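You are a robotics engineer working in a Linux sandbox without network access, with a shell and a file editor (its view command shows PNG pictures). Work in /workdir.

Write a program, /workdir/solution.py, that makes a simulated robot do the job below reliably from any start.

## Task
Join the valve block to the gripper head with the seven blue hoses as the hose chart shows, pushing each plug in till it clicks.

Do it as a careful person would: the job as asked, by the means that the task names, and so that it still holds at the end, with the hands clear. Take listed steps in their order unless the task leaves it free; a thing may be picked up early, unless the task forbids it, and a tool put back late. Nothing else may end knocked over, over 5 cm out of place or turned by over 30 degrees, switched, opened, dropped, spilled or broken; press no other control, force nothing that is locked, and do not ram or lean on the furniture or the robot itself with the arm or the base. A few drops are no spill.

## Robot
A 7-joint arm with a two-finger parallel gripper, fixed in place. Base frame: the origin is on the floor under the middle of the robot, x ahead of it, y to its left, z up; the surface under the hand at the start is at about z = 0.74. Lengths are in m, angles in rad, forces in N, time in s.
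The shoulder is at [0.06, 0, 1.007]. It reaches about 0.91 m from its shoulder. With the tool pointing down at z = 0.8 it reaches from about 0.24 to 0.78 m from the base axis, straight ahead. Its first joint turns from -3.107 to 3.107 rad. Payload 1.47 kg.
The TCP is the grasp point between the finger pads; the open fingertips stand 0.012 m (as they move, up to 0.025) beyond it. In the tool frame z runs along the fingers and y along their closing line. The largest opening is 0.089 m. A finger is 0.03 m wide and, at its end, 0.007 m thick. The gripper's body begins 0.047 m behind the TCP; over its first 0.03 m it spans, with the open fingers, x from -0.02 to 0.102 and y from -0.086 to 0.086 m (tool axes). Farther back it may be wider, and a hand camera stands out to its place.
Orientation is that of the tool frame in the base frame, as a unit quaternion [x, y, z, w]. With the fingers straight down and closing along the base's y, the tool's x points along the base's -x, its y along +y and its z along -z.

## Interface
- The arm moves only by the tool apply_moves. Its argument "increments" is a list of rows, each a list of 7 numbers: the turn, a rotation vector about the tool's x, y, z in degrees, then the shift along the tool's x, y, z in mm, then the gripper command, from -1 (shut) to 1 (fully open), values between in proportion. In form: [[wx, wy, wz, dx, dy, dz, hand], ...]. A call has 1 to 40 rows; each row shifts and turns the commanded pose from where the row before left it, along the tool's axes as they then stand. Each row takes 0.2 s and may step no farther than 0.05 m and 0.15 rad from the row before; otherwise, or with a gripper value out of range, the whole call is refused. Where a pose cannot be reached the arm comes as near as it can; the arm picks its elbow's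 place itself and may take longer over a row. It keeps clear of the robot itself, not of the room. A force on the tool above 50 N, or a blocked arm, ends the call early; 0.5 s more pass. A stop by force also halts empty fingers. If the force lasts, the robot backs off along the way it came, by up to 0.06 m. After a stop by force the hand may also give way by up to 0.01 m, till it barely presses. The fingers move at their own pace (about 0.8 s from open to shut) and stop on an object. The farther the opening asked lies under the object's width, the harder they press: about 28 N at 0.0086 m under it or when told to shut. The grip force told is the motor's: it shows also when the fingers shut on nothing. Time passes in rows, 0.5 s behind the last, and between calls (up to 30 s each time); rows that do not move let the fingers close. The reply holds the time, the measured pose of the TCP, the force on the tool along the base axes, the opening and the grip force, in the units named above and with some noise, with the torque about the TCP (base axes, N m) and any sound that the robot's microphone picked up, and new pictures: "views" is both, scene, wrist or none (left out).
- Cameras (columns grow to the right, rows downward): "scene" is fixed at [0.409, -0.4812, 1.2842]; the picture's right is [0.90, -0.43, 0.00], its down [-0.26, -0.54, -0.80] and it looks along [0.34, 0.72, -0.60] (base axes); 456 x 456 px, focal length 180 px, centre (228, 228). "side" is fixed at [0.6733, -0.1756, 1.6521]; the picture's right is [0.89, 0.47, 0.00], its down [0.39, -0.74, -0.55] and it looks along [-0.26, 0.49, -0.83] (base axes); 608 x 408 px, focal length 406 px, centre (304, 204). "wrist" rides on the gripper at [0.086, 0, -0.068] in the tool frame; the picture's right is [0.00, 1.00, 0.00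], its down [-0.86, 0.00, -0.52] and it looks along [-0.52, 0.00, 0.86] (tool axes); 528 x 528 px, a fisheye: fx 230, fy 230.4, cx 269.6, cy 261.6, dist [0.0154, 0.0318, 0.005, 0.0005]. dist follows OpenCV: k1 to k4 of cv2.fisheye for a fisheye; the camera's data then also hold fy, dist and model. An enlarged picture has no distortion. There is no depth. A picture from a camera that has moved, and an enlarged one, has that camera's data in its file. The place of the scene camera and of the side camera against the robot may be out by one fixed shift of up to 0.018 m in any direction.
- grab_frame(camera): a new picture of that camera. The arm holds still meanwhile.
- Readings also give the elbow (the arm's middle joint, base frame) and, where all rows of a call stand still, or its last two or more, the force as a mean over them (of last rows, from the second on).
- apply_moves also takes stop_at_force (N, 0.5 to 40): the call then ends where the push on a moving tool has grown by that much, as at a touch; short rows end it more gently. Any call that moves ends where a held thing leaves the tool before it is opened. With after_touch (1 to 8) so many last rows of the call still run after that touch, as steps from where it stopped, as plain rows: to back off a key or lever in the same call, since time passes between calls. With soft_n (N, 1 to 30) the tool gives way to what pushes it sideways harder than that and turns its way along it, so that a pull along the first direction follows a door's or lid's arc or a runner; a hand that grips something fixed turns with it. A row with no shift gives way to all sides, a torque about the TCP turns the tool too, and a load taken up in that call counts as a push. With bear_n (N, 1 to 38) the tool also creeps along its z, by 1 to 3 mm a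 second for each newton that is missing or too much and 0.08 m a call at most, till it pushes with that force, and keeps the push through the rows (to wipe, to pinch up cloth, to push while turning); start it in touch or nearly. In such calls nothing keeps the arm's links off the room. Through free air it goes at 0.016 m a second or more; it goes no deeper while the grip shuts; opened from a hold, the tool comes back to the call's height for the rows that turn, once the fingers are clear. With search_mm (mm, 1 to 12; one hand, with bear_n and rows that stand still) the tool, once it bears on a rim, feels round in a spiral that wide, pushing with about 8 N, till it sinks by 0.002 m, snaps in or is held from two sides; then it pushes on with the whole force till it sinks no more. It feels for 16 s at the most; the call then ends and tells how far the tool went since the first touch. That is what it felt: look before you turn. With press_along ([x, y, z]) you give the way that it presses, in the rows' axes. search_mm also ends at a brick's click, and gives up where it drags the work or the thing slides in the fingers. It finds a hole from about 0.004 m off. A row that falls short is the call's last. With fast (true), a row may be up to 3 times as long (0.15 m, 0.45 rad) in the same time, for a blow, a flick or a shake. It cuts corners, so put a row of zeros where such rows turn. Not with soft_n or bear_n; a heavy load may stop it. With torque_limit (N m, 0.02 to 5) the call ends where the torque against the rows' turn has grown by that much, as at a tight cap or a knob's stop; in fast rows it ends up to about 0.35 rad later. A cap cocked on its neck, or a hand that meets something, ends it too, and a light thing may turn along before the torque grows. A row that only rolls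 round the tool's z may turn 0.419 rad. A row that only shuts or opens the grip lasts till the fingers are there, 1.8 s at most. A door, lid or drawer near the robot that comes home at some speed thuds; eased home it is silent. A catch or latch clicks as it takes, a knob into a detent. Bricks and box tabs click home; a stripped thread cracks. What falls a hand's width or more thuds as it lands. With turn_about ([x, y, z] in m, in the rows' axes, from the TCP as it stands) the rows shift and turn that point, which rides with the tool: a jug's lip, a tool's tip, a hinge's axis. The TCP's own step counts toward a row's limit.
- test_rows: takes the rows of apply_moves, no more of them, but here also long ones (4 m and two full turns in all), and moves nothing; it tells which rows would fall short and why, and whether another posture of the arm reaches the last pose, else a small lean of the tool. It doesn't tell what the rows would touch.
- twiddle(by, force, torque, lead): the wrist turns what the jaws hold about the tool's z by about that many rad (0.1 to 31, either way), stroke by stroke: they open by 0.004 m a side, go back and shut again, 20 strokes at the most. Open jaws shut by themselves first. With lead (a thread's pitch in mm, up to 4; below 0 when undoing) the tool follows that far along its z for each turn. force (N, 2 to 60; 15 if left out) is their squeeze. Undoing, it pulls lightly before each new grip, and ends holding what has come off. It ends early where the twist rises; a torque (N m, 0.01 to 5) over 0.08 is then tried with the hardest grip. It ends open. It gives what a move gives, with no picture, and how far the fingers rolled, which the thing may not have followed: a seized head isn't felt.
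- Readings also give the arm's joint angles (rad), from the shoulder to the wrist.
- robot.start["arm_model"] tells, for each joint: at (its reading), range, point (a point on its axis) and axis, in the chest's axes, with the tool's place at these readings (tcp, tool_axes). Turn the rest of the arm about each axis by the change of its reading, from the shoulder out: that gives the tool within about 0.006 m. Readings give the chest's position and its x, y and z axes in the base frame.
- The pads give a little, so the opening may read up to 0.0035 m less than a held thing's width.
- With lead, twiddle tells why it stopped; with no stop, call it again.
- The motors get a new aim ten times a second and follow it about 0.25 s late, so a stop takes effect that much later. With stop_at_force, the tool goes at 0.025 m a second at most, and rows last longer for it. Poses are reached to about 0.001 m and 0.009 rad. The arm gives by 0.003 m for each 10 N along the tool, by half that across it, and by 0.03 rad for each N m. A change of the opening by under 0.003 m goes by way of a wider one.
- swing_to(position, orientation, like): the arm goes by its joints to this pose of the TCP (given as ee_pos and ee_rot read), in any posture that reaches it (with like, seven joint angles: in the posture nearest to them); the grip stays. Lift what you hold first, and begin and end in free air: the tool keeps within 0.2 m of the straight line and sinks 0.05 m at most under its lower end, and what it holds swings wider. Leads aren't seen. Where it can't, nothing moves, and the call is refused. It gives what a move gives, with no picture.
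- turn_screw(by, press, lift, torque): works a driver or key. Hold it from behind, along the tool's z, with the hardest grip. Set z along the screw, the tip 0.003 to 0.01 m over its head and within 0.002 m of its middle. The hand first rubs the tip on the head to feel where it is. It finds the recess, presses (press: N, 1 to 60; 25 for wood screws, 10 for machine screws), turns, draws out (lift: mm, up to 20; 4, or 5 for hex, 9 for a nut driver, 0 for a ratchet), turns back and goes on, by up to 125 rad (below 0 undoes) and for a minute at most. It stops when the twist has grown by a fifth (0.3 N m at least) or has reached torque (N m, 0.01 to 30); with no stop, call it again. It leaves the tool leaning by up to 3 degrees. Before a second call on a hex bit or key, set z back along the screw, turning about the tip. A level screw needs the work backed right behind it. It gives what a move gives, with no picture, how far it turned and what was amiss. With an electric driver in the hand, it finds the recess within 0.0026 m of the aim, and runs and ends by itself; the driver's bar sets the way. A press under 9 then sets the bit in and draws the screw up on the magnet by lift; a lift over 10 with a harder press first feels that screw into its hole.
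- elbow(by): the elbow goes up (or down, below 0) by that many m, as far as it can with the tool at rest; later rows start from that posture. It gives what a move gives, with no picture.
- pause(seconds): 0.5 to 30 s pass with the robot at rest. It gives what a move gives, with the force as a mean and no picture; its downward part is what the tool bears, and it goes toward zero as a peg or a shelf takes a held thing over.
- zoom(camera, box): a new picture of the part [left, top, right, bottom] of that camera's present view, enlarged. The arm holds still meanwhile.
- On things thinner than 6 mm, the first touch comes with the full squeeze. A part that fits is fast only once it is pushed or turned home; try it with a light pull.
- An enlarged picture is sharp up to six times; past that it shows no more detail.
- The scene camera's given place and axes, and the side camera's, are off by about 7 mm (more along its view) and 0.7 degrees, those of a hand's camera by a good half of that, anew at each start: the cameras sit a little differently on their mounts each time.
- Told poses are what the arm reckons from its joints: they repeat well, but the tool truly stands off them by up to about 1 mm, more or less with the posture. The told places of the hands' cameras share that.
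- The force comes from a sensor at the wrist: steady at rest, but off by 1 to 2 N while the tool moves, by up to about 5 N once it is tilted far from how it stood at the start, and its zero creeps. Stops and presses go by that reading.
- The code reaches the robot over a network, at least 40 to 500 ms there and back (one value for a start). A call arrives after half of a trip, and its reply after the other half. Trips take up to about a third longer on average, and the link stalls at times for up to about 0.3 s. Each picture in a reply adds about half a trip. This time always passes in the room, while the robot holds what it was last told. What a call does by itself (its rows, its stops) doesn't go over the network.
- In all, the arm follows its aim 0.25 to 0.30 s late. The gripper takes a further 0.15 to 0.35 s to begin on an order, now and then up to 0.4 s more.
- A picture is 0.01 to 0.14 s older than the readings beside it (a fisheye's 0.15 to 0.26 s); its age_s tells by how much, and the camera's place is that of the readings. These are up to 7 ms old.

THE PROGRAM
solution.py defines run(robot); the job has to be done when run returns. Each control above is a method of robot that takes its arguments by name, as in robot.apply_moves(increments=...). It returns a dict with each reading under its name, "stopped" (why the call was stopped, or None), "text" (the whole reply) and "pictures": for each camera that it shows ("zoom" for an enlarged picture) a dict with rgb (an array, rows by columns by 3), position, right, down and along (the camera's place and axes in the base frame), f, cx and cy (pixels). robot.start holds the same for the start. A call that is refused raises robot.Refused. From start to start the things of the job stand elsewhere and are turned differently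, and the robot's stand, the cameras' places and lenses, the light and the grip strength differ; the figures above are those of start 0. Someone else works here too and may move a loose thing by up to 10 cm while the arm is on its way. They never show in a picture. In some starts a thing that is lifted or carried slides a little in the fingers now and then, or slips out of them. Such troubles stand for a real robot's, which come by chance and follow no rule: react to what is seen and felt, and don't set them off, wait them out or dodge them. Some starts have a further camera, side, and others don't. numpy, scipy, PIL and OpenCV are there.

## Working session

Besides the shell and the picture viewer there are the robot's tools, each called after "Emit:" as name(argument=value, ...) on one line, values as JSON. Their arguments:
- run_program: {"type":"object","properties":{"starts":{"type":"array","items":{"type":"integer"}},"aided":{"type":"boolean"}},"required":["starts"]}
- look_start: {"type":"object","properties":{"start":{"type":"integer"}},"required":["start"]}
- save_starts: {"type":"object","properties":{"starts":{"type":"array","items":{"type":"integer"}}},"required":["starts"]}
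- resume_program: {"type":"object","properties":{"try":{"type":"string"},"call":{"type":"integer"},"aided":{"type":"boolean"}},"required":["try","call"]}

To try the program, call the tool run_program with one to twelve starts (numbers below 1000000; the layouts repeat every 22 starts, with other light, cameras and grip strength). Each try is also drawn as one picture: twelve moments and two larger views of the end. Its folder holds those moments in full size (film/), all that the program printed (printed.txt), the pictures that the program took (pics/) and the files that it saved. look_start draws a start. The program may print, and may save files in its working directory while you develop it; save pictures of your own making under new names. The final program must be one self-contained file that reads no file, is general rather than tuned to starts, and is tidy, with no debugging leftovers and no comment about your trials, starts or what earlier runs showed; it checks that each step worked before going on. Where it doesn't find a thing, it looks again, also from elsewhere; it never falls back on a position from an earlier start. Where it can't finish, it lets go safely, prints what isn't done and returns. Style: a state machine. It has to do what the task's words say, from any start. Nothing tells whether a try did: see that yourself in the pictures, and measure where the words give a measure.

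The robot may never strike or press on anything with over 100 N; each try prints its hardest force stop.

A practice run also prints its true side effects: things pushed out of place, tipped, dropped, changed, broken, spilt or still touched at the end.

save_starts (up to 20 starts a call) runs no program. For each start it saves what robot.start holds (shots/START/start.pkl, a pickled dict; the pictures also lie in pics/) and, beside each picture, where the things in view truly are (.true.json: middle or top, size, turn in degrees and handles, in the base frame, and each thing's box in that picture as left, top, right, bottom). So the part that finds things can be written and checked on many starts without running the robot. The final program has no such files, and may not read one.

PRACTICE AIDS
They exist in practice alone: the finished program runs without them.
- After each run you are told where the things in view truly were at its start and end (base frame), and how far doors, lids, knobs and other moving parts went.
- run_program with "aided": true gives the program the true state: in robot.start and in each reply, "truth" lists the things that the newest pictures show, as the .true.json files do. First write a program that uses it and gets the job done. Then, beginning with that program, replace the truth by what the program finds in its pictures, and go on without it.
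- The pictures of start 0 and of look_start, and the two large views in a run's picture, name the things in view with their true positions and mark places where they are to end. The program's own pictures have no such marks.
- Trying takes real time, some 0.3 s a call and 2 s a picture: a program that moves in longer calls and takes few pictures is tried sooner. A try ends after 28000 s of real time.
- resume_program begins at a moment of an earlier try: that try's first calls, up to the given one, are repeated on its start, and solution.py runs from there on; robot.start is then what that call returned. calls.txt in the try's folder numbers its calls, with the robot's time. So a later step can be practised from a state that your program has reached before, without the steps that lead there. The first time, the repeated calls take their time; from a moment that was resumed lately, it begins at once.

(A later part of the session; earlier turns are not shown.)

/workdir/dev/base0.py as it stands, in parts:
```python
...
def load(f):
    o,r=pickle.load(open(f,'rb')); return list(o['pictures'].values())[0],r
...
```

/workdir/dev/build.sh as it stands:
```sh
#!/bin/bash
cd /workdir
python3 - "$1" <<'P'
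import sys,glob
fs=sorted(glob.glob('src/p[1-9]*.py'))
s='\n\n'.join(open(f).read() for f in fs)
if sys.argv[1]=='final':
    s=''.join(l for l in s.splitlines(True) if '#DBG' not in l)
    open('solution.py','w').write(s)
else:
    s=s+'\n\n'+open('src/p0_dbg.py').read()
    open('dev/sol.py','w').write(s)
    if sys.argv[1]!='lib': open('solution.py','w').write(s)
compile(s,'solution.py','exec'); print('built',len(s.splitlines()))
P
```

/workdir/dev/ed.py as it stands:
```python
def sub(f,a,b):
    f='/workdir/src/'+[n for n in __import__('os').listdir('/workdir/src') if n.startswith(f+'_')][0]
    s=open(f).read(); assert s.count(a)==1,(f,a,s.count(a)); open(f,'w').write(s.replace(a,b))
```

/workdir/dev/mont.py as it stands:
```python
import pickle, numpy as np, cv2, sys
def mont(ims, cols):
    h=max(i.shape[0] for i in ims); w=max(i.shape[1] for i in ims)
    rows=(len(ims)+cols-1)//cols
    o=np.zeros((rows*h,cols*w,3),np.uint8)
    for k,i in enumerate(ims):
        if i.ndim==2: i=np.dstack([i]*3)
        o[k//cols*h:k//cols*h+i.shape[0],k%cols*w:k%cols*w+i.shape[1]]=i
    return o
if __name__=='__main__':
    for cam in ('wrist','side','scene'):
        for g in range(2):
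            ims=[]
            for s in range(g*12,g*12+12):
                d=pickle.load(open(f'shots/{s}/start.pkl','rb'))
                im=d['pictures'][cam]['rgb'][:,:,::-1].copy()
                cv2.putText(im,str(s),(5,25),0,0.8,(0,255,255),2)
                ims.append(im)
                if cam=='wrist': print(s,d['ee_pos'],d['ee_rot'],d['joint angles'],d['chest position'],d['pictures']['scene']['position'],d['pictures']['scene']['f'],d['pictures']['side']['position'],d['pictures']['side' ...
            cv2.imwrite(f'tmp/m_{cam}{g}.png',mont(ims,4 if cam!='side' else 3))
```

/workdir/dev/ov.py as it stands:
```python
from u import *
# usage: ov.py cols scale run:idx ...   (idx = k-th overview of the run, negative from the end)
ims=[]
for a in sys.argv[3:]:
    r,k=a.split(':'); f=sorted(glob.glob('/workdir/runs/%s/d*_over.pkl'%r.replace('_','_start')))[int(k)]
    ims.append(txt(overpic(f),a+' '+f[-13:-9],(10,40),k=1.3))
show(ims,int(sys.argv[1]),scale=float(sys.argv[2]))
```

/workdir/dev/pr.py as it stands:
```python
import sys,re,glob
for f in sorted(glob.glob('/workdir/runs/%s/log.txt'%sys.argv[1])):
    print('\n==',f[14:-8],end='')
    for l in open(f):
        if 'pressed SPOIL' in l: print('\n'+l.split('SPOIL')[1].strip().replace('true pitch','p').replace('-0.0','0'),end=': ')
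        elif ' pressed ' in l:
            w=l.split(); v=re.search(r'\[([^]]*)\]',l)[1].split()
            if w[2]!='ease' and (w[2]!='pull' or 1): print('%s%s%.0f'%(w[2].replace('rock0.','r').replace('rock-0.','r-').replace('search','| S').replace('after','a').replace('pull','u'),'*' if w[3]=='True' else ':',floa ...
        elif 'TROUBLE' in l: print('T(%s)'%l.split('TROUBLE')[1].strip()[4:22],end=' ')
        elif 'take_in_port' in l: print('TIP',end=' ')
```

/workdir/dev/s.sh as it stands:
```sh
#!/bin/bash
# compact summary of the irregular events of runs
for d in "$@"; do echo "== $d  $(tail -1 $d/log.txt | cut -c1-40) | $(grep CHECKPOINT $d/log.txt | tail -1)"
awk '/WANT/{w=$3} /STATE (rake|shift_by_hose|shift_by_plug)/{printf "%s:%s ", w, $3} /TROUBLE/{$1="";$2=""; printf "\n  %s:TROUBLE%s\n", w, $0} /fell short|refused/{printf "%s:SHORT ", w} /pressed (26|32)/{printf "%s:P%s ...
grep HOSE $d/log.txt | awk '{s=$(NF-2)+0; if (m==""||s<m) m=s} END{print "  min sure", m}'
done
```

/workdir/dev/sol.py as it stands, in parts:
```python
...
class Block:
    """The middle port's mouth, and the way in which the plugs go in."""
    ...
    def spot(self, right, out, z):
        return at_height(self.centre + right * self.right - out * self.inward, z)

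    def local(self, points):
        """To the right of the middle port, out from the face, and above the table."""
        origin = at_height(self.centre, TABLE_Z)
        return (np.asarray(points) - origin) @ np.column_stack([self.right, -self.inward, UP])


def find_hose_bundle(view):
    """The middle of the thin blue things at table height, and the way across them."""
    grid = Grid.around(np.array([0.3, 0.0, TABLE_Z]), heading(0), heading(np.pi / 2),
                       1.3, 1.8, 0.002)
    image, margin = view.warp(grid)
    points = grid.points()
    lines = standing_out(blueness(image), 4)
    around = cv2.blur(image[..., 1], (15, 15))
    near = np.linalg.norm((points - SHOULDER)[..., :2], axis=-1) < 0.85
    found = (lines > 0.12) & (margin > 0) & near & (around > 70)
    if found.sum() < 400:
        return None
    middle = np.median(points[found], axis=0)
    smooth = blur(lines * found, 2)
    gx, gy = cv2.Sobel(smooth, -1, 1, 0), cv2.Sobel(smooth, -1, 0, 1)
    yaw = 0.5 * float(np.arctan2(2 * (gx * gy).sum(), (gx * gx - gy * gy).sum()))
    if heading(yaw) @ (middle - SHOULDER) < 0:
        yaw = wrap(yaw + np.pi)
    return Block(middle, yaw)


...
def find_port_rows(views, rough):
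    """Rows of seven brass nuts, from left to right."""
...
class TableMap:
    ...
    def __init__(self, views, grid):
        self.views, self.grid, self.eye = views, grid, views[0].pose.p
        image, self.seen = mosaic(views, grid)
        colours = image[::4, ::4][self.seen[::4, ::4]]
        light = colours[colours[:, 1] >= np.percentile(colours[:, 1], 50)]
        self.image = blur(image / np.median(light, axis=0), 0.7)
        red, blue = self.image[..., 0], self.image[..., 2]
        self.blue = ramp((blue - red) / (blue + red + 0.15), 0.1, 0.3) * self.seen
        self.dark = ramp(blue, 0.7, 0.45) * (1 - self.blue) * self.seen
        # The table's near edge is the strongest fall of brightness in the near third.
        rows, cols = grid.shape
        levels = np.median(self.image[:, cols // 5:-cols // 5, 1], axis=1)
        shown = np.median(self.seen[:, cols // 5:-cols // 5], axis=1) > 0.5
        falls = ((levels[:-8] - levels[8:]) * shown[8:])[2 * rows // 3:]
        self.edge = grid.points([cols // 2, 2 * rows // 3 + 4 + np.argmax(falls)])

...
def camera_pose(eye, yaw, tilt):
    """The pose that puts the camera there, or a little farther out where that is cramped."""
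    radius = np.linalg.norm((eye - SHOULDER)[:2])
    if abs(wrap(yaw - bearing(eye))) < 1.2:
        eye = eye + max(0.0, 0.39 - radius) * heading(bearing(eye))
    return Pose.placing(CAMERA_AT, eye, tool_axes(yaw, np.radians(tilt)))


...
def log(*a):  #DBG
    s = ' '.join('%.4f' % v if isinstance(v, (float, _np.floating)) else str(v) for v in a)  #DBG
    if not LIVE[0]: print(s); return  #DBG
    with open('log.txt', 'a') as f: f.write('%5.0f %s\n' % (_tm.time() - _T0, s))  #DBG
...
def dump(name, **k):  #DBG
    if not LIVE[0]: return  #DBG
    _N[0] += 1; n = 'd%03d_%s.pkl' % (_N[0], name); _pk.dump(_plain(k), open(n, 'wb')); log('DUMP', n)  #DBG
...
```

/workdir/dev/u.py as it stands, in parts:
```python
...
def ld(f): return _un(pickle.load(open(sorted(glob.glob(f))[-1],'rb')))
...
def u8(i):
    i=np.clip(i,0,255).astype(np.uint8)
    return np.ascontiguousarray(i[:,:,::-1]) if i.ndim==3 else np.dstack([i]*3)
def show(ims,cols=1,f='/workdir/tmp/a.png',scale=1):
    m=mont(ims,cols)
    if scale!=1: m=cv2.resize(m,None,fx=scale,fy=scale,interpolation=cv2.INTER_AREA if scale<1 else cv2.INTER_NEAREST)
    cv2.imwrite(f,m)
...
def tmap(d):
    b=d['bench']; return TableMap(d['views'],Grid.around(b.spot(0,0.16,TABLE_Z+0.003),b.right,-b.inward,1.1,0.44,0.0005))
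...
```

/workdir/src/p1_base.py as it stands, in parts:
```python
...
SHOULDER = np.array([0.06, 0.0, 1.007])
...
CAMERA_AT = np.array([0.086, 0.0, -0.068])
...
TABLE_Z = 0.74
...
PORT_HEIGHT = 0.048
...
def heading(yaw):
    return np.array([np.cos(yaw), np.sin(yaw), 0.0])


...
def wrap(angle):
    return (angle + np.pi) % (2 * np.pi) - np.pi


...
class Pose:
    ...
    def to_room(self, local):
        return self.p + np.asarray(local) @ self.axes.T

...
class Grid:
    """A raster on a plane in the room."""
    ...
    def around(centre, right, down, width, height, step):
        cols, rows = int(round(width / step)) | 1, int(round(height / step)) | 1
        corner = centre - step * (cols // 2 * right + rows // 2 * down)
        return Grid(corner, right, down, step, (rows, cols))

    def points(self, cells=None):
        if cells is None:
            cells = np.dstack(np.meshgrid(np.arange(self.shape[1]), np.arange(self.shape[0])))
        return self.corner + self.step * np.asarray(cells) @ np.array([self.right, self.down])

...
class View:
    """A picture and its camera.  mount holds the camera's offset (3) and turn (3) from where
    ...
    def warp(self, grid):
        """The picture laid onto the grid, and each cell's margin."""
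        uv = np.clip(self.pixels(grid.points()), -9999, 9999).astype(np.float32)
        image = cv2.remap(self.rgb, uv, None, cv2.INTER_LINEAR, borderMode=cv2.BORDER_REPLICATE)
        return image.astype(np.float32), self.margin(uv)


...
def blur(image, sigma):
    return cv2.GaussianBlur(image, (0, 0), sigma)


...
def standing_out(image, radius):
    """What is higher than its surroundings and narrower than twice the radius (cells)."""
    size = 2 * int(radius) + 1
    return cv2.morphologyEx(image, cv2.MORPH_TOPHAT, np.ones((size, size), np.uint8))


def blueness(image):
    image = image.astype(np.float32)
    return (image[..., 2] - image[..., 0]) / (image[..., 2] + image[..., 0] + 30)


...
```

```bash
cd /workdir; cp -r src tmp/src_019; ls runs/019_start60 | grep -v pkl; ls runs/019_start60/film; dev/s.sh runs/019_* | cut -c1-260; python3 dev/pr.py '019*' | tail -30 | cut -c1-220
```

```text
calls.txt
film
film.png
log.txt
pics
printed.txt
solution.py
00_0s.png
01_42s.png
02_86s.png
03_132s.png
04_191s.png
05_282s.png
06_443s.png
07_618s.png
08_801s.png
09_943s.png
10_1107s.png
11_1227s.png
== runs/019_start45   1427 STATE finish |  1412 CHECKPOINT t 757.3000
4:plug A:rake B:plug C:plug 
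  min sure 2.3
== runs/019_start46   1357 STATE finish |  1343 CHECKPOINT t 706.5000
1:plug C:plug D:plug E:rake 
  min sure 23.1
== runs/019_start50   1955 STATE finish |  1943 CHECKPOINT t 1142.8000
7:plug 6:rake 5:plug 3:hose A:rake 
  A:TROUBLE  the fingers met something
A:rake A:plug B:plug C:plug D:plug E:plug 
  min sure 6.9
== runs/019_start52   1650 STATE finish |  1637 CHECKPOINT t 831.7000
A:hose A:rake A:hose B:plug B:plug B:plug C:plug D:plug 
  min sure 4.5
== runs/019_start54   1521 STATE finish |  1508 CHECKPOINT t 791.7000
4:plug A:rake A:plug B:plug C:plug D:hose 
  min sure 16.9
== runs/019_start55   1599 STATE finish |  1584 CHECKPOINT t 986.7000
7:rake 6:plug 3:plug 2:plug B:rake B:hose E:plug 
  min sure 4.9
== runs/019_start57   1579 STATE finish |  1568 CHECKPOINT t 897.2000
6:plug 3:plug 
  3:TROUBLE  there is no room for the fingers
3:rake B:plug C:plug D:rake F:plug 
  min sure 0
== runs/019_start58   1487 STATE finish |  1474 CHECKPOINT t 833.3000
5:rake A:plug C:plug 
  min sure 11.7
== runs/019_start60   2181 STATE finish |  2171 CHECKPOINT t 1223.0000
6:rake 4:hose 2:hose 2:plug 
  2:TROUBLE  the arm was stopped on its way
2:hose 2:plug 2:plug 2:plug B:rake 
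  B:TROUBLE  the fingers met something
B:rake B:hose 
  B:TROUBLE  the fingers met something
B:hose B:hose B:plug 
  min sure 0.5
== runs/019_start61   1452 STATE finish |  1439 CHECKPOINT t 735.9000
6:rake A:plug A:plug B:plug 
  min sure 5.1
== runs/019_start85   1992 STATE finish |  1981 CHECKPOINT t 995.6000
[0+13] 7:hose 
  7:TROUBLE  the fingers met something
[0+13] 7:hose [0+9] 7:hose 7:plug 5:rake 4:plug B:plug C:plug C:hose C:plug D:rake D:plug 
  min sure 0.1
== runs/019_start86   1600 STATE finish |  1586 CHECKPOINT t 923.0000
7:plug 3:rake A:plug B:rake 
  B:TROUBLE  the fingers met something
B:hose C:plug 
  min sure 5.7

== 019_start45| S*0 r00*0 u*0 | S*1 r00*1 u*1 | S*1 r00*1 u*1 | S*1 r00*1 u*1 | S*0 r00*0 u*0 | S:-2 r00*1 u*1 | S*1 r00*1 u*1 | S*1 r00*1 u*1 | S*2 r00*2 u*2 | S*1 r00*2 u*1 | S*1 r00*1 u*1 | S*2 r00*2 u*2 | S*2 r00*2 u
== 019_start46| S*1 r00*1 u*1 | S*1 r00*2 u*1 | S*1 r00*1 u*1 | S*0 r00*1 u*1 | S*-0 r00*0 u*0 | S*-0 r00*0 u*0 | S*-1 r00*-1 u*-1 | S*0 r00*0 u*-0 | S*0 r00*0 u*0 | S*0 r00*0 u*0 | S*1 r00*1 u*1 | S*1 r00*1 u*1 | S*1 r0
== 019_start50| S*2 r00*2 u*2 | S*1 r00*1 u*1 | S*0 r00*1 u*1 | S*0 r00*1 u*1 | S*-0 r00*-0 u*-0 | S*0 r00*0 u*0 | S*-0 r00*0 u*0 T(fingers met someth) | S*1 r00*1 u*1 | S*1 r00*1 u*1 | S:-1 r00*1 u*1 | S*1 r00*1 u*1 | S
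== 019_start52| S*1 r00*1 u*1 | S*0 r00*0 u*0 | S*0 r00*0 u*0 | S*1 r00*1 u*1 | S*1 r00*1 u*1 | S*2 r00*2 u*2 | S*1 r00*1 u*1 | S*1 r00*1 u*1 | S*1 r00*1 u*1 | S*1 r00*1 u*1 | S*1 r00*1 u*1 | S*1 r00*1 u*1 | S*0 r00*1 u*
== 019_start54| S*2 r00*2 u*2 | S*2 r00*2 u*2 | S*1 r00*1 u*1 | S*1 r00*1 u*1 | S:-2 r00*1 u*1 | S*1 r00*1 u*1 | S*0 r00*1 u*1 | S*1 r00*1 u*1 | S*1 r00*1 u*1 | S*1 r00*1 u*1 | S:-8 r00:-7 r08*-1 u*-1 | S:-8 r00:-8 r08:-
== 019_start55| S*2 r00*2 u*2 | S:-0 r00*2 u*2 | S*2 r00*2 u*2 | S*2 r00*2 u*2 | S*2 r00*2 u*2 | S*2 r00*2 u*2 | S*1 r00*1 u*2 | S*0 r00*0 u*-0 | S*-0 r00*0 u*0 | S*0 r00*1 u*0 | S*-0 r00*-0 u*-0 | S*0 r00*0 u*0 | S*1 r0
== 019_start57| S*2 r00*2 u*2 | S*2 r00*2 u*2 | S*1 r00*2 u*2 | S*1 r00*1 u*1 T(e is no room for t) | S*-0 r00*0 u*-0 | S*2 r00*2 u*2 | S*1 r00*1 u*1 | S*1 r00*1 u*1 | S*1 r00*1 u*2 | S*2 r00*2 u*2 | S*1 r00*1 u*1 | S*2 
== 019_start58| S:-1 r00*2 u*2 | S*2 r00*2 u*2 | S*2 r00*2 u*2 | S*2 r00*2 u*2 | S*-0 r00*-0 u*-0 | S*1 r00*1 u*1 | S*1 r00*1 u*1 | S:-4 r00:-4 r08:-3 r15:-1 | S*1 r00*1 u*1 | S*-0 r00*0 u*0 | S*0 r00*0 u*0 | S*1 r00*1 u
== 019_start60| S*0 r00*1 u*1 | S*0 r00*1 u*1 | S*1 r00*1 u*1 | S*1 r00*2 u*2 | S*1 r00*2 u*1 T(arm was stopped on) | S*1 r00*1 u*1 | S*2 r00*2 u*2 | S*2 r00*2 u*2 T(fingers met someth) T(fingers met someth) | S*0 r00*1 
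== 019_start61| S*-0 r00*0 u*0 | S*-0 r00*-0 u*-0 | S*0 r00*1 u*1 | S*0 r00*0 u*0 | S*1 r00*1 u*1 | S*0 r00*1 u*1 | S*1 r00*1 u*1 | S*1 r00*1 u*1 | S*2 r00*2 u*2 | S*1 r00*1 u*1 | S*1 r00*1 u*1 | S*1 r00*1 u*1 | S*1 r00*
== 019_start85T(fingers met someth) | S*1 r00*1 u*1 | S*1 r00*1 u*1 | S*1 r00*1 u*1 | S*0 r00*1 u*1 | S*0 r00*1 u*1 | S*0 r00*0 u*0 | S*0 r00*1 u*1 | S*0 r00*1 u*0 | S*1 r00*1 u*1 | S*1 r00*1 u*1 | S*0 r00*1 u*1 | S*1 r0
== 019_start86| S*0 r00*1 u*1 | S*0 r00*1 u*1 | S*0 r00*1 u*1 | S*1 r00*1 u*1 | S*0 r00*1 u*1 | S*0 r00*1 u*1 | S*1 r00*1 u*1 | S*2 r00*2 u*2 T(fingers met someth) | S*2 r00*2 u*2 | S*2 r00*2 u*2 | S*2 r00*3 u*2 | S*2 r0
```

View /workdir/runs/019_start60/film.png

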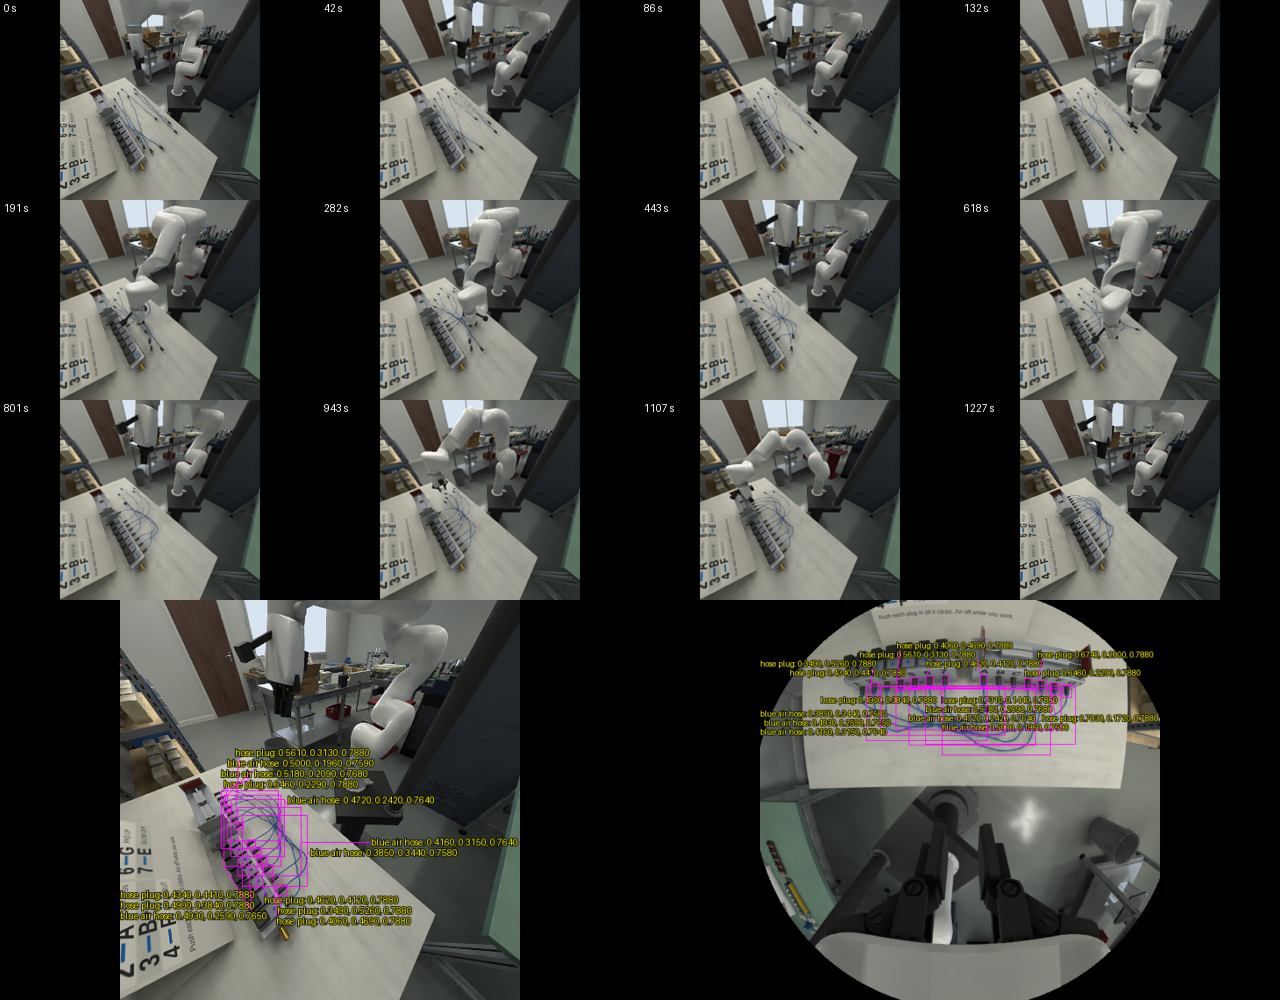

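```bash
cd /workdir && python3 dev/pr.py '019*' | sed -E 's/\| S[*:]-?[0-9] r00\*-?[0-9] u\*-?[0-9] ?/./g' | cut -c1-400; grep -n -B3 -A12 "TROUBLE the arm was stopped" runs/019_start60/log.txt | cut -c1-200
```

```text
== 019_start45..............
== 019_start46..............
== 019_start50.......T(fingers met someth) .......
== 019_start52..............
== 019_start54..........| S:-8 r00:-7 r08*-1 u*-1 | S:-8 r00:-8 r08:-5 r15*-1 u*-0 ..
== 019_start55..............
== 019_start57....T(e is no room for t) .........| S:-2 r00:-2 r08*1 u*0 
== 019_start58.......| S:-4 r00:-4 r08:-3 r15:-1 .......
== 019_start60.....T(arm was stopped on) ...T(fingers met someth) T(fingers met someth) ......
== 019_start61..............
== 019_start85T(fingers met someth) ..............
== 019_start86........T(fingers met someth) ......
395-  760 lay down [-0.2843  0.14    0.007 ] 93.5778 0.0215
396-  760 lead 0.0000 8 0.8002
397-  778    . 434.8000 [0.279  0.4363 0.8011] F [0.5 0.1 0. ] w 0.0141 [ 0.6  0.3  0.4  2.3 -0.2  0.5 -0.8]   stopped in row 10: the force on the tool changed by as much as was ask
398:  778 TROUBLE the arm was stopped on its way 
399-  778 STATE recover
400-  786    . 436.8000 [0.2802 0.4367 0.7735] F [2.7 0.8 1.1] w 0.0141 [ 0.7  0.4  0.4  2.3 -0.2  0.4 -0.7]   
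401-  790    . 438.3000 [0.2791 0.4356 0.7723] F [1.   0.26 0.42] w 0.0221 [ 0.7  0.4  0.4  2.3 -0.2  0.4 -0.7]   
402-  790 STATE look
403-  796    . 439.9000 [0.2786 0.4371 0.8701] F [-0.2  0.  -0.1] w 0.0221 [ 0.6  0.1  0.5  2.2 -0.   0.7 -0.8]   
404-  798    . 442.7000 [0.3157 0.2503 1.1633] F [-0.3 -0.3  0. ] w 0.0221 [ 0.3 -0.6  0.3  2.1  0.2  1.4 -0.2]   
405-  800    . 444.3000 [0.3151 0.2496 1.162 ] F [-0.1  0.  -0.3] w 0.0221 [ 0.7 -0.6  0.   2.1  0.   1.4 -0. ]   
406-  800    . 445.3000 [0.315  0.2495 1.1623] F [-0.13  0.02 -0.32] w 0.0221 [ 0.7 -0.6  0.   2.1  0.   1.4 -0. ]   
407-  800 CHECKPOINT t 445.3000
408-  800 DUMP d030_state.pkl
409-  815 DUMP d031_over.pkl
410-  816 plugs 5 9 [(0.95, 0.71), (0.97, 0.66)]
```

```bash
cd /workdir && n=$(grep -n "rock0.15" runs/019_start58/log.txt | head -1 | cut -d: -f1); sed -n "$((n-16)),$((n+24))p" runs/019_start58/log.txt | sed -E 's/\[ ?-?[0-9]\.[0-9 ] +-?[0-9]\.[0-9 ] .*\]//' | cut -c1-170
```

```text
  717 STATE carry
  719    . 448.3000 [ 0.5561 -0.1621  0.7787] F    
  720 lead 0.0000 8 0.8445
  739    . 452.9000 [ 0.5833 -0.0753  0.81  ] F    
  739 STATE insert
  741 in hand 0.8688 0.0137 [ 0.0003 -0.0001  0.0019] [-0.7527  1.7441]
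  741 DUMP d037_hand.pkl
  745    . 454.8000 [ 0.6215 -0.0759  0.8098] F    
  748    . 455.9000 [ 0.6298 -0.0754  0.8095] F    
  759    . 459.9000 [ 0.6468 -0.0759  0.8105] F [-6.74 -0.5   1.55] w 0.0137  stopped in row 3: it sank and bears again, or is held from two sides; 
  759 pressed search False [-4.4291  0.7279  0.0188] F [-6.7384  0.5215 -1.55  ]
  762    . 462.0000 [ 0.6476 -0.0761  0.8086] F [-14.51   0.29   4.91] w 0.0137    
  762 pressed rock0.00 False [-4.0962  0.9507  2.229 ] F [-14.5108  -0.2438  -4.91  ]
  769    . 465.7000 [ 0.6483 -0.0762  0.809 ] F [-15.75   0.11   5.29] w 0.0137    
  769 pressed rock0.08 False [-3.3955  0.9493  1.8296] F [-15.7503  -0.0598  -5.29  ]
  781    . 470.6000 [ 0.6502 -0.0761  0.8089] F [-14.36   0.54   4.87] w 0.0137    
  781 pressed rock0.15 False [-1.3102  0.9664  1.8069] F [-14.3616  -0.4943  -4.87  ]
  784    . 472.1000 [ 0.6499 -0.076   0.8092] F [-3.61 -0.37 -0.44] w 0.0141    
  784 pressed ease False [-1.3289  0.8674  1.3184] F [-3.6088  0.3815  0.44  ]
  789    . 473.9000 [ 0.6263 -0.0758  0.8096] F    
  795    . 475.6000 [ 0.583  -0.0755  0.8099] F    
  797 in hand 0.8706 0.0141 [-0.0002  0.0002  0.0024] [-0.5969  0.6453]
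  797 DUMP d038_hand.pkl
  802    . 477.4000 [ 0.6212 -0.0754  0.8083] F    
  805    . 478.4000 [ 0.6303 -0.075   0.8103] F    
  821    . 483.0000 [ 0.6532 -0.0764  0.811 ] F [-8.19 -0.34  1.41] w 0.0137  stopped in row 3: it sank and bears again, or is held from two sides; 
  821 pressed search True [0.7954 1.1826 0.2751] F [-8.1889  0.3661 -1.41  ]
  825    . 485.1000 [ 0.6539 -0.0764  0.8103] F [-17.44   0.98   6.61] w 0.0137    
  825 pressed rock0.00 True [1.1572 1.1814 1.1773] F [-17.443   -0.9245  -6.61  ]
  828    . 486.5000 [ 0.6535 -0.0764  0.8102] F [-3.98  0.1  -0.65] w 0.0137    
  828 pressed ease True [1.0478 1.1818 1.104 ] F [-3.9803 -0.0873  0.65  ]
  830    . 488.0000 [ 0.6532 -0.0763  0.8107] F [ 3.1   0.11 -2.91] w 0.0141    
  830 pressed pull True [0.985  1.0569 0.4589] F [ 3.0996 -0.1199  2.91  ]
  830 STATE release
  832    . 489.8000 [ 0.6532 -0.0764  0.8109] F [-0.05  0.28 -0.54] w 0.0207    
  833    . 491.1000 [ 0.6396 -0.0757  0.8391] F    
  833 STATE look
  834    . 492.1000 [ 0.6399 -0.0756  0.8709] F    
  836    . 494.9000 [ 0.4086 -0.0255  1.1619] F    
  837    . 496.6000 [ 0.4094 -0.0249  1.1619] F    
  839    . 497.6000 [ 0.4092 -0.0248  1.1622] F [ 0.22  0.22 -0.36] w 0.0207    
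```

```bash
cd /workdir/dev && ./build.sh lib && python3 ov.py 1 0.45 019_85:1 019_85:2 019_85:3 | tail -5; grep -v "   \. " ../runs/019_start85/log.txt | sed -n '/plugs 0 9/,/STATE look/p' | cut -c1-170
```

```text
built 2093
plugs 0 13 [(1.0, 0.64), (0.99, 0.6)]
plugs 0 9 [(0.99, 0.7), (0.95, 0.74)]
plugs 0 14 [(1.0, 0.63), (1.0, 0.57)]
  220 plugs 0 9 [(0.99, 0.7), (0.95, 0.74)]
  221   HOSE (0.192 0.222 -104) (-0.037 0.252  127) len 0.262 cost 2.7 sure 6.0 alone 0.0
  221   HOSE (-0.369 0.126   92) (0.179 0.110  -89) len 0.508 cost 0.0 sure 23.0 alone 17.0
  221   HOSE (-0.093 0.166  -38) (-0.151 0.258  155) len 0.170 cost 3.8 sure 6.0 alone -0.0
  221   HOSE (-0.232 0.034   95) (0.314 0.035  -94) len 0.507 cost 0.0 sure 25.5 alone 19.5
  221   HOSE (-0.365 0.067   93) (0.082 0.259 -162) len 0.510 cost 0.2 sure 16.5 alone 16.4
  221   HOSE (0.377 0.095  -66) (-0.146 0.197   79) len 0.508 cost 0.0 sure 18.7 alone 12.9
  221 STATE choose
  221 WANT 7 [-0.0368  0.2518  0.002 ] 6.0000
  221 shift [-0.1511  0.2576  0.0016] [('shift_by_plug', None), ('shift_by_hose', None), ('rake', None)]
  221 shift [-0.0368  0.2518  0.002 ] [('shift_by_plug', None), ('shift_by_hose', np.float64(3.39)), ('rake', None)]
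  221 STATE shift_by_hose
  228 hose offset 0.0024 0.3650
  231 set down at 0.0038 [-0.7  0.2  1.3]
  236 STATE lay_down
  236 lay down [-0.3368  0.2     0.007 ] 89.9098 0.3423
  236 lead 0.0000 8 1.1136
  316 STATE look
```

View /workdir/tmp/a.png

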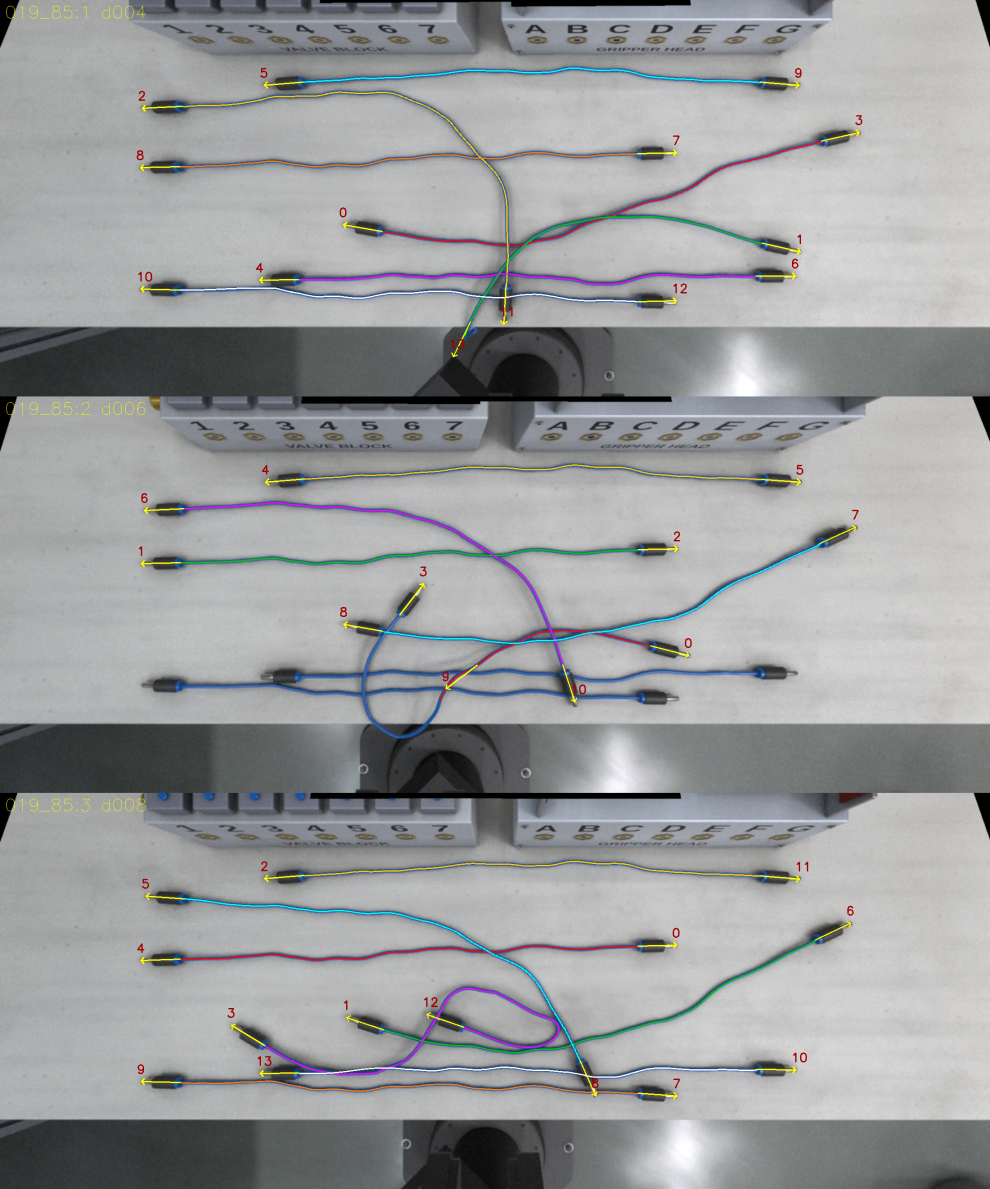

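```bash
cd /workdir/dev && cat > t22.py <<'P'
from u import *
# edge finder variants over saved looks
res=[]
for r in sorted(glob.glob('/workdir/runs/'+sys.argv[1])):
    for f in sorted(glob.glob(r+'/d*_over.pkl'))[:int(sys.argv[2])]:
        d=ld(f); m=tmap(d); rows,cols=m.grid.shape
        levels=np.median(m.image[:,cols//5:-cols//5,1],axis=1); shown=np.median(m.seen[:,cols//5:-cols//5],axis=1)>0.5
        res.append((f,levels,shown))
pickle.dump(res,open('/workdir/tmp/lv_%s.pkl'%sys.argv[3],'wb'))
P
(python3 t22.py '019*' 9 a & python3 t22.py '01[48]*' 5 b; wait); python3 - <<'P'
import pickle,numpy as np
from scipy import ndimage
R=pickle.load(open('/workdir/tmp/lv_a.pkl','rb'))+pickle.load(open('/workdir/tmp/lv_b.pkl','rb'))
for size in (1,25,41):
    es=[];ms=[]
    for f,l,s in R:
        rows=len(l); l=ndimage.grey_closing(l,size); falls=((l[:-8]-l[8:])*s[8:])[2*rows//3:]
        k=np.argmax(falls); es.append(0.16+(2*rows//3+4+k-rows//2)*0.0005); o=falls.copy(); o[max(k-14,0):k+14]=0; ms.append((falls[k],o.max()))
    es=np.array(es); ms=np.array(ms); print(size,len(es),np.sort(es)[[0,1,2,3,len(es)//2,-2,-1]].round(3),'fall min',ms[:,0].min().round(2),'other max',np.sort(ms[:,1])[-4:].round(2))
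P
```

```text
1 228 [0.244 0.302 0.302 0.302 0.303 0.304 0.305] fall min 0.34 other max [0.37 0.37 0.37 0.38]
25 228 [0.302 0.302 0.302 0.302 0.303 0.304 0.305] fall min 0.34 other max [0.08 0.08 0.08 0.09]
41 228 [0.302 0.302 0.302 0.302 0.303 0.304 0.305] fall min 0.34 other max [0.07 0.07 0.08 0.08]
```

```bash
cd /workdir/dev && python3 - <<'P'
from ed import sub
sub('p4','''        # The table's near edge is the strongest fall of brightness in the near third.
        rows, cols = grid.shape
        levels = np.median(self.image[:, cols // 5:-cols // 5, 1], axis=1)
''','''        # The table's near edge is the strongest fall of brightness in the near third, hoses aside.
        rows, cols = grid.shape
        levels = ndimage.grey_closing(np.median(self.image[:, cols // 5:-cols // 5, 1], axis=1), 41)
''')
P
./build.sh dev; cd ..; python3 - <<'P'
import glob,re,numpy as np
L={f.split('/')[1]:open(f).read() for f in sorted(glob.glob('runs/01[4-9]_*/log.txt'))}
def low(name,pat,n=6,sign=1):
    v=sorted((sign*float(m),k[1:3]+'_'+k[9:]) for k,s in L.items() for m in re.findall(pat,s))
    print(name,len(v),'median',sign*v[len(v)//2][0],[(sign*a,b) for a,b in v[:n]])
low('port row',r'port row \[.*\] ([\d.]+)')
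low('chart',r'chart fits ([-\d.]+)')
low('chart gap',r'chart fits [-\d.]+ ([-\d.]+)')
low('hover',r'hover fit ([\d.]+)',10)
low('two',r'two views ([\d.]+)',10)
low('hand',r'in hand ([\d.]+)',10)
low('hose',r'hose offset [-\d.]+ ([\d.]+)')
low('nuts',r'mount \[.*?\] \[(\d+),')
low('nuts',r'mount \[.*?\] \[\d+, (\d+)')
low('lead',r'lead ([\d.]+)',6,-1)
print([(k,m) for k,s in L.items() for m in re.findall(r'plugs (\d+) (\d+) ',s) if int(m[0])+int(m[1])!=14])
print([(k,s.count('chart fits'),s.count('port row')) for k,s in L.items() if s.count('chart fits')!=2 or s.count('port row')!=2])
P
```

```text
built 2093
port row 90 median 0.0473 [(0.0218, '18_44'), (0.0233, '18_44'), (0.0238, '19_60'), (0.0271, '19_60'), (0.0286, '19_57'), (0.029, '19_61')]
chart 90 median 0.9616 [(0.9198, '19_85'), (0.9202, '18_65'), (0.933, '14_35'), (0.9341, '18_44'), (0.9365, '18_48'), (0.938, '14_22')]
chart gap 90 median 0.2003 [(0.1331, '14_29'), (0.1424, '16_17'), (0.1437, '19_61'), (0.1475, '14_36'), (0.1502, '14_28'), (0.1504, '17_24')]
hover 874 median 0.8424 [(0.5788, '16_15'), (0.6534, '18_44'), (0.6604, '16_16'), (0.6709, '17_15'), (0.6738, '14_32'), (0.6813, '14_42'), (0.6859, '18_56'), (0.7005, '19_86'), (0.7136, '14_32'), (0.717, '19_60')]
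two 41 median 0.8171 [(0.6625, '17_15'), (0.6881, '18_56'), (0.7345, '18_63'), (0.7523, '19_52'), (0.756, '19_52'), (0.7567, '19_60'), (0.7594, '18_62'), (0.7725, '19_57'), (0.7803, '19_50'), (0.8006, '18_63')]
hand 674 median 0.8109 [(0.6132, '16_17'), (0.6232, '18_56'), (0.6342, '16_15'), (0.6425, '16_15'), (0.6531, '19_54'), (0.6586, '18_53'), (0.6594, '16_15'), (0.6698, '18_63'), (0.6756, '14_30'), (0.676, '19_54')]
hose 51 median 0.4121 [(0.0826, '16_15'), (0.0861, '16_15'), (0.1199, '16_16'), (0.1364, '16_16'), (0.2904, '16_15'), (0.3258, '19_50')]
nuts 45 median 16.0 [(13.0, '18_51'), (13.0, '19_46'), (14.0, '14_42'), (14.0, '18_56'), (15.0, '14_29'), (15.0, '14_30')]
nuts 45 median 16.0 [(11.0, '18_59'), (12.0, '14_29'), (13.0, '14_36'), (13.0, '18_51'), (13.0, '18_62'), (14.0, '14_24')]
lead 519 median 0.0 [(0.0, '17_15'), (0.0, '17_15'), (0.0, '17_15'), (0.0, '17_15'), (0.0, '17_15'), (0.0, '17_15')]
[('014_start41', ('0', '13')), ('014_start41', ('0', '13')), ('016_start17', ('10', '3')), ('016_start24', ('3', '12')), ('017_start16', ('4', '8')), ('017_start16', ('4', '11')), ('017_start16', ('8', '7')), ('018_start47', ('1', '14')), ('018_start47', ('2', '13')), ('018_start63', ('0', '13')), ('019_start85', ('0', '13')), ('019_start85', ('0', '13')), ('019_start85', ('0', '9'))]
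[]
```

```bash
cd /workdir/dev && ls ../runs/018_start44/pics | head -14 | tr '\n' ' '; cat ../runs/018_start44/pics/$(ls ../runs/018_start44/pics | grep zoom.json | head -1) | tr -d ' \n' | cut -c1-500; echo; head -12 ../runs/018_start44/calls.txt | cut -c1-100; ls ../shots | wc -l
```

```text
000_scene.json 000_scene.png 000_side.json 000_side.png 000_wrist.json 000_wrist.png 003_wrist.json 003_wrist.png 006_zoom.json 006_zoom.png 007_zoom.json 007_zoom.png 008_zoom.json 008_zoom.png {"position":[0.4532,0.407,1.2186],"right":[0.7817,-0.6236,0.0027],"down":[-0.6122,-0.7666,0.1938],"along":[-0.1188,-0.1532,-0.981],"f":463.3,"cx":692.8,"cy":579.3,"age_s":0.184}

1 3.0 s swing_to
2 3.8 s apply_moves
3 3.9 s grab_frame
4 5.8 s apply_moves
5 5.9 s zoom
6 6.0 s zoom
7 6.2 s zoom
8 10.1 s apply_moves
9 10.1 s zoom
10 10.3 s zoom
11 12.9 s apply_moves
12 13.0 s zoom
40
```

```bash
cd /workdir/dev && cat > t23.py <<'P'
from u import *
def pv(f):
    j=json.load(open(f[:-3]+'json')); j['rgb']=np.ascontiguousarray(cv2.imread(f)[:,:,::-1]); return View(j,np.zeros(6))
def survey(r):
    rough=find_hose_bundle(pv(sorted(glob.glob(r+'/pics/*_wrist.png'))[1]))
    vs=[pv(f) for f in sorted(glob.glob(r+'/pics/*_zoom.png'))[:3]]
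    return rough,vs,ld(r+'/d001_state.pkl')['bench']
if __name__=='__main__':
    print(*[f.split('/')[-1] for f in sorted(glob.glob('/workdir/runs/018_start44/pics/*.png'))[:12]])
    ims=[]
    for r in ('018_start44','019_start60','019_start45'):
        rough,vs,b=survey('/workdir/runs/'+r); ims+=[cv2.resize(u8(v.rgb),(400,400)) for v in vs]
        print([x.centre-y.centre for x,y in zip(find_port_rows(vs,rough),b.blocks)])
    show(ims,3)
P
python3 t23.py
```

```text
000_scene.png 000_side.png 000_wrist.png 003_wrist.png 006_zoom.png 007_zoom.png 008_zoom.png 010_zoom.png 011_zoom.png 014_zoom.png 015_zoom.png 019_zoom.png
port row [458.3849 193.1246] 0.0233
port row [290.5033 173.2611] 0.0218
[array([-0.0012, -0.0016,  0.0004]), array([-0.0038, -0.0013,  0.0004])]
port row [302.5505 180.5959] 0.0271
port row [476.3711 183.8534] 0.0238
[array([-0.0009, -0.0005, -0.0001]), array([ 0.0049, -0.0055, -0.0001])]
port row [264.8975 131.0906] 0.0621
port row [436.744  140.8724] 0.0483
[array([ 0.0022, -0.0034,  0.0001]), array([-0.0014, -0.0059,  0.0001])]
```

View /workdir/tmp/a.png

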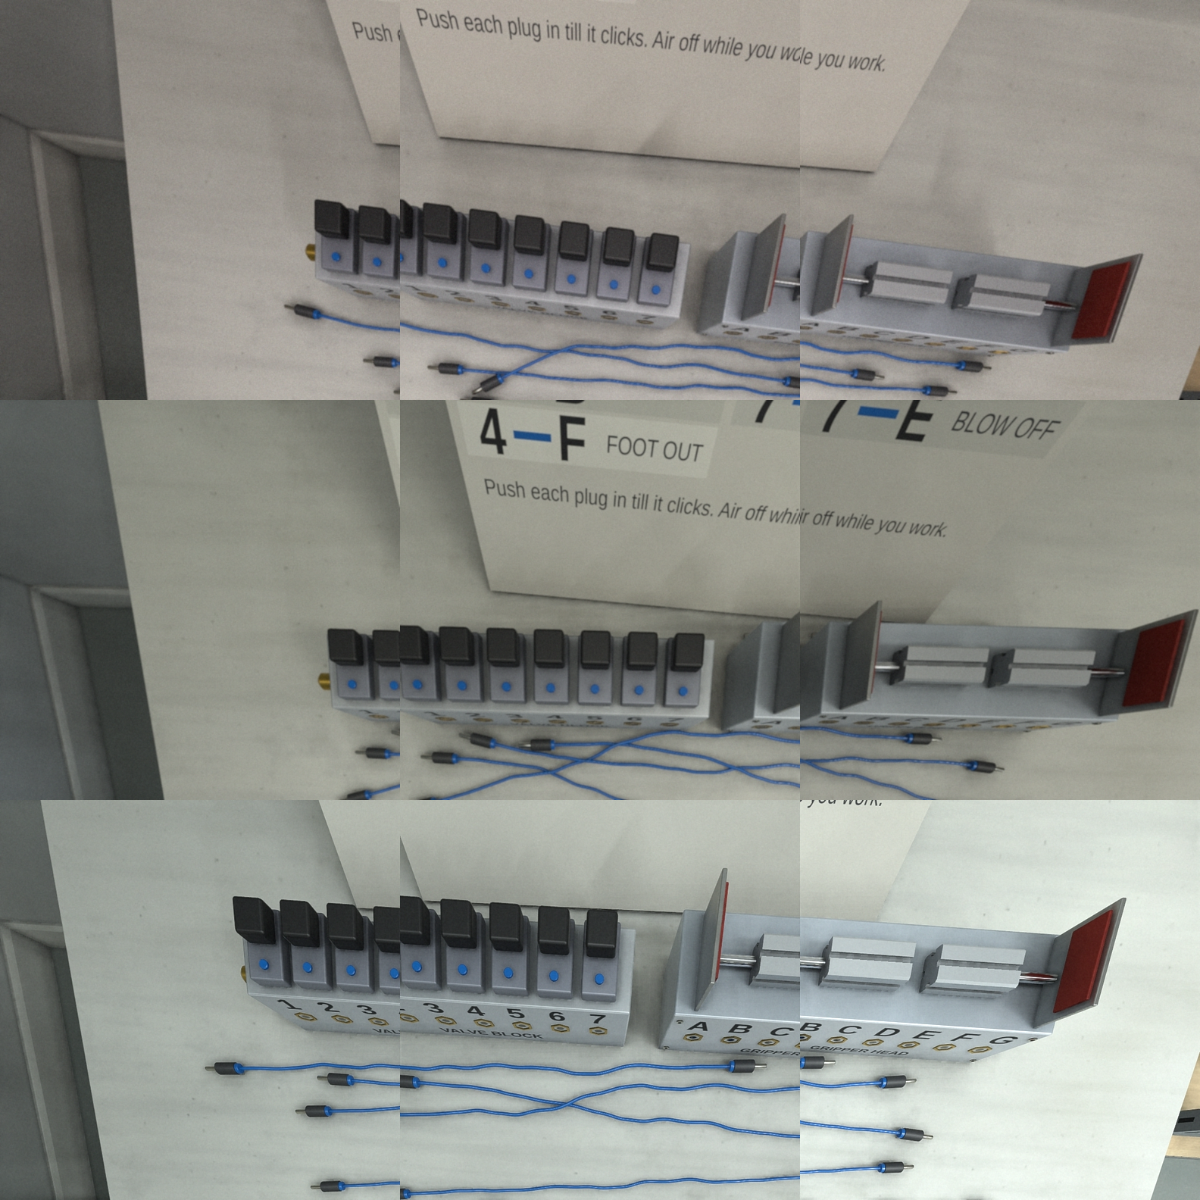

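```bash
cd /workdir/dev && python3 - <<'P'
from ed import sub
sub('p9','''        for turn in (0.0, 0.5, -0.5, 1.0, -1.0, 1.6, -1.6):
''','''        for turn, out in zip((0.0, 0.5, -0.5, 1.0, -1.0, 1.6, -1.6), itertools.cycle((0.09, 0.15, 0.03))):
''')
sub('p9','rough.spot(0, 0.02, TABLE_Z + 0.48)','rough.spot(0, out, TABLE_Z + 0.46)')
sub('p9','rough.spot(right, -0.15, TABLE_Z + PORT_HEIGHT)','rough.spot(right, -0.14, TABLE_Z + PORT_HEIGHT)')
sub('p2','if score < 0.02:','if score < 0.012:')
P
./build.sh dev; cat > t24.py <<'P'
from t23 import *
import io,contextlib
R=[]
for r in sorted(glob.glob('/workdir/runs/01[489]_*')):
    rough,vs,b=survey(r)
    v=pv(sorted(glob.glob(r+'/pics/*_wrist.png'))[0]); first=find_hose_bundle(v)
    # how many cells made the bundle; table brightness
    v=pv(sorted(glob.glob(r+'/pics/*_wrist.png'))[1])
    grid=Grid.around(np.array([0.3,0,TABLE_Z]),heading(0),heading(np.pi/2),1.3,1.8,0.002); image,margin=v.warp(grid)
    lines=standing_out(blueness(image),4); around=cv2.blur(image[...,1],(15,15)); L=b.local(grid.points()); on=(abs(L[...,0])<.4)&(L[...,1]>0)&(L[...,1]<.3)
    f=(lines>0.12)&(margin>0)&(around>70)&(np.linalg.norm((grid.points()-SHOULDER)[...,:2],axis=-1)<.85)
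    R.append((*b.local(rough.centre)[:2],np.degrees(wrap(rough.yaw-b.yaw)),(f&on).sum(),(f&~on).sum(),np.percentile(around[on&(lines>.12)],20),first is None,b.local(camera_pose(rough.spot(0,.09,1.2),rough.yaw,20).to_room(CAMERA_AT))[1]))
R=np.array(R,float); print('right out yaw n_on n_off bright firstnone eye_out'); print(np.sort(R,axis=0)[[0,1,2,len(R)//2,-3,-2,-1]].round(2))
P
python3 t24.py
```

```text
built 2093
right out yaw n_on n_off bright firstnone eye_out
[[  -0.16    0.04   -6.26  769.    186.     99.73    0.      0.13]
 [  -0.13    0.05   -4.01  788.    191.    109.72    0.      0.13]
 [  -0.13    0.07   -3.56  860.    200.    114.9     0.      0.14]
 [  -0.03    0.13    0.93 3035.    244.    145.88    0.      0.2 ]
 [  -0.01    0.16    7.02 4188.    366.    175.14    0.      0.23]
 [  -0.      0.16    8.47 4225.    469.    180.45    0.      0.24]
 [  -0.      0.16    8.59 4251.    583.    189.96    0.      0.25]]
```

```bash
cd /workdir/dev && cat > t25.py <<'P'
from t23 import *
import inspect
src=inspect.getsource(find_hose_bundle)
D=[(pv(sorted(glob.glob(r+'/pics/*_wrist.png'))[1]),ld(r+'/d001_state.pkl')['bench']) for r in sorted(glob.glob('/workdir/runs/01[3489]_*'))]
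for th,br in ((0.12,70),(0.1,60),(0.08,60),(0.07,60),(0.06,60),(0.08,50)):
    g=dict(sol.__dict__); exec(src.replace('0.12)','%s)'%th).replace('> 70','> %d'%br).replace('return Block(middle, yaw)','return Block(middle, yaw), points[found]'),g)
    R=[]
    for v,b in D:
        rough,p=g['find_hose_bundle'](v); L=b.local(p); on=(abs(L[...,0])<.4)&(L[...,1]>0)&(L[...,1]<.3)
        R.append((*b.local(rough.centre)[:2],np.degrees(wrap(rough.yaw-b.yaw)),on.sum(),(~on).sum()/on.sum()))
    print(th,br); print(np.sort(np.array(R),axis=0)[[0,1,-2,-1]].round(2))
P
python3 t25.py
```

```text
0.12 70
[[  -0.16    0.04   -6.26  769.      0.05]
 [  -0.13    0.05   -4.01  788.      0.06]
 [  -0.      0.16    8.47 4335.      0.25]
 [  -0.      0.18    8.59 4453.      0.28]]
0.1 60
[[  -0.12    0.08   -4.26 1856.      0.05]
 [  -0.09    0.08   -3.11 2018.      0.05]
 [  -0.      0.16    5.19 5221.      0.12]
 [  -0.      0.18    5.39 5235.      0.16]]
0.08 60
[[  -0.08    0.1    -3.34 3902.      0.05]
 [  -0.06    0.11   -2.55 4055.      0.05]
 [   0.      0.17    5.08 6177.      0.11]
 [   0.01    0.18    5.22 6217.      0.15]]
0.07 60
[[  -0.06    0.11   -3.13 4906.      0.05]
 [  -0.05    0.12   -2.66 4958.      0.05]
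 [   0.      0.18    5.12 6684.      0.11]
 [   0.01    0.18    5.33 6753.      0.14]]
0.06 60
[[  -0.05    0.11   -3.1  5790.      0.05]
 [  -0.05    0.12   -2.78 5997.      0.05]
 [   0.01    0.18    5.03 7311.      0.11]
 [   0.01    0.18    5.36 7376.      0.14]]
0.08 50
[[  -0.08    0.1    -3.34 3902.      0.05]
 [  -0.06    0.11   -2.55 4055.      0.05]
 [   0.      0.17    5.08 6177.      0.11]
 [   0.01    0.18    5.22 6217.      0.15]]
```

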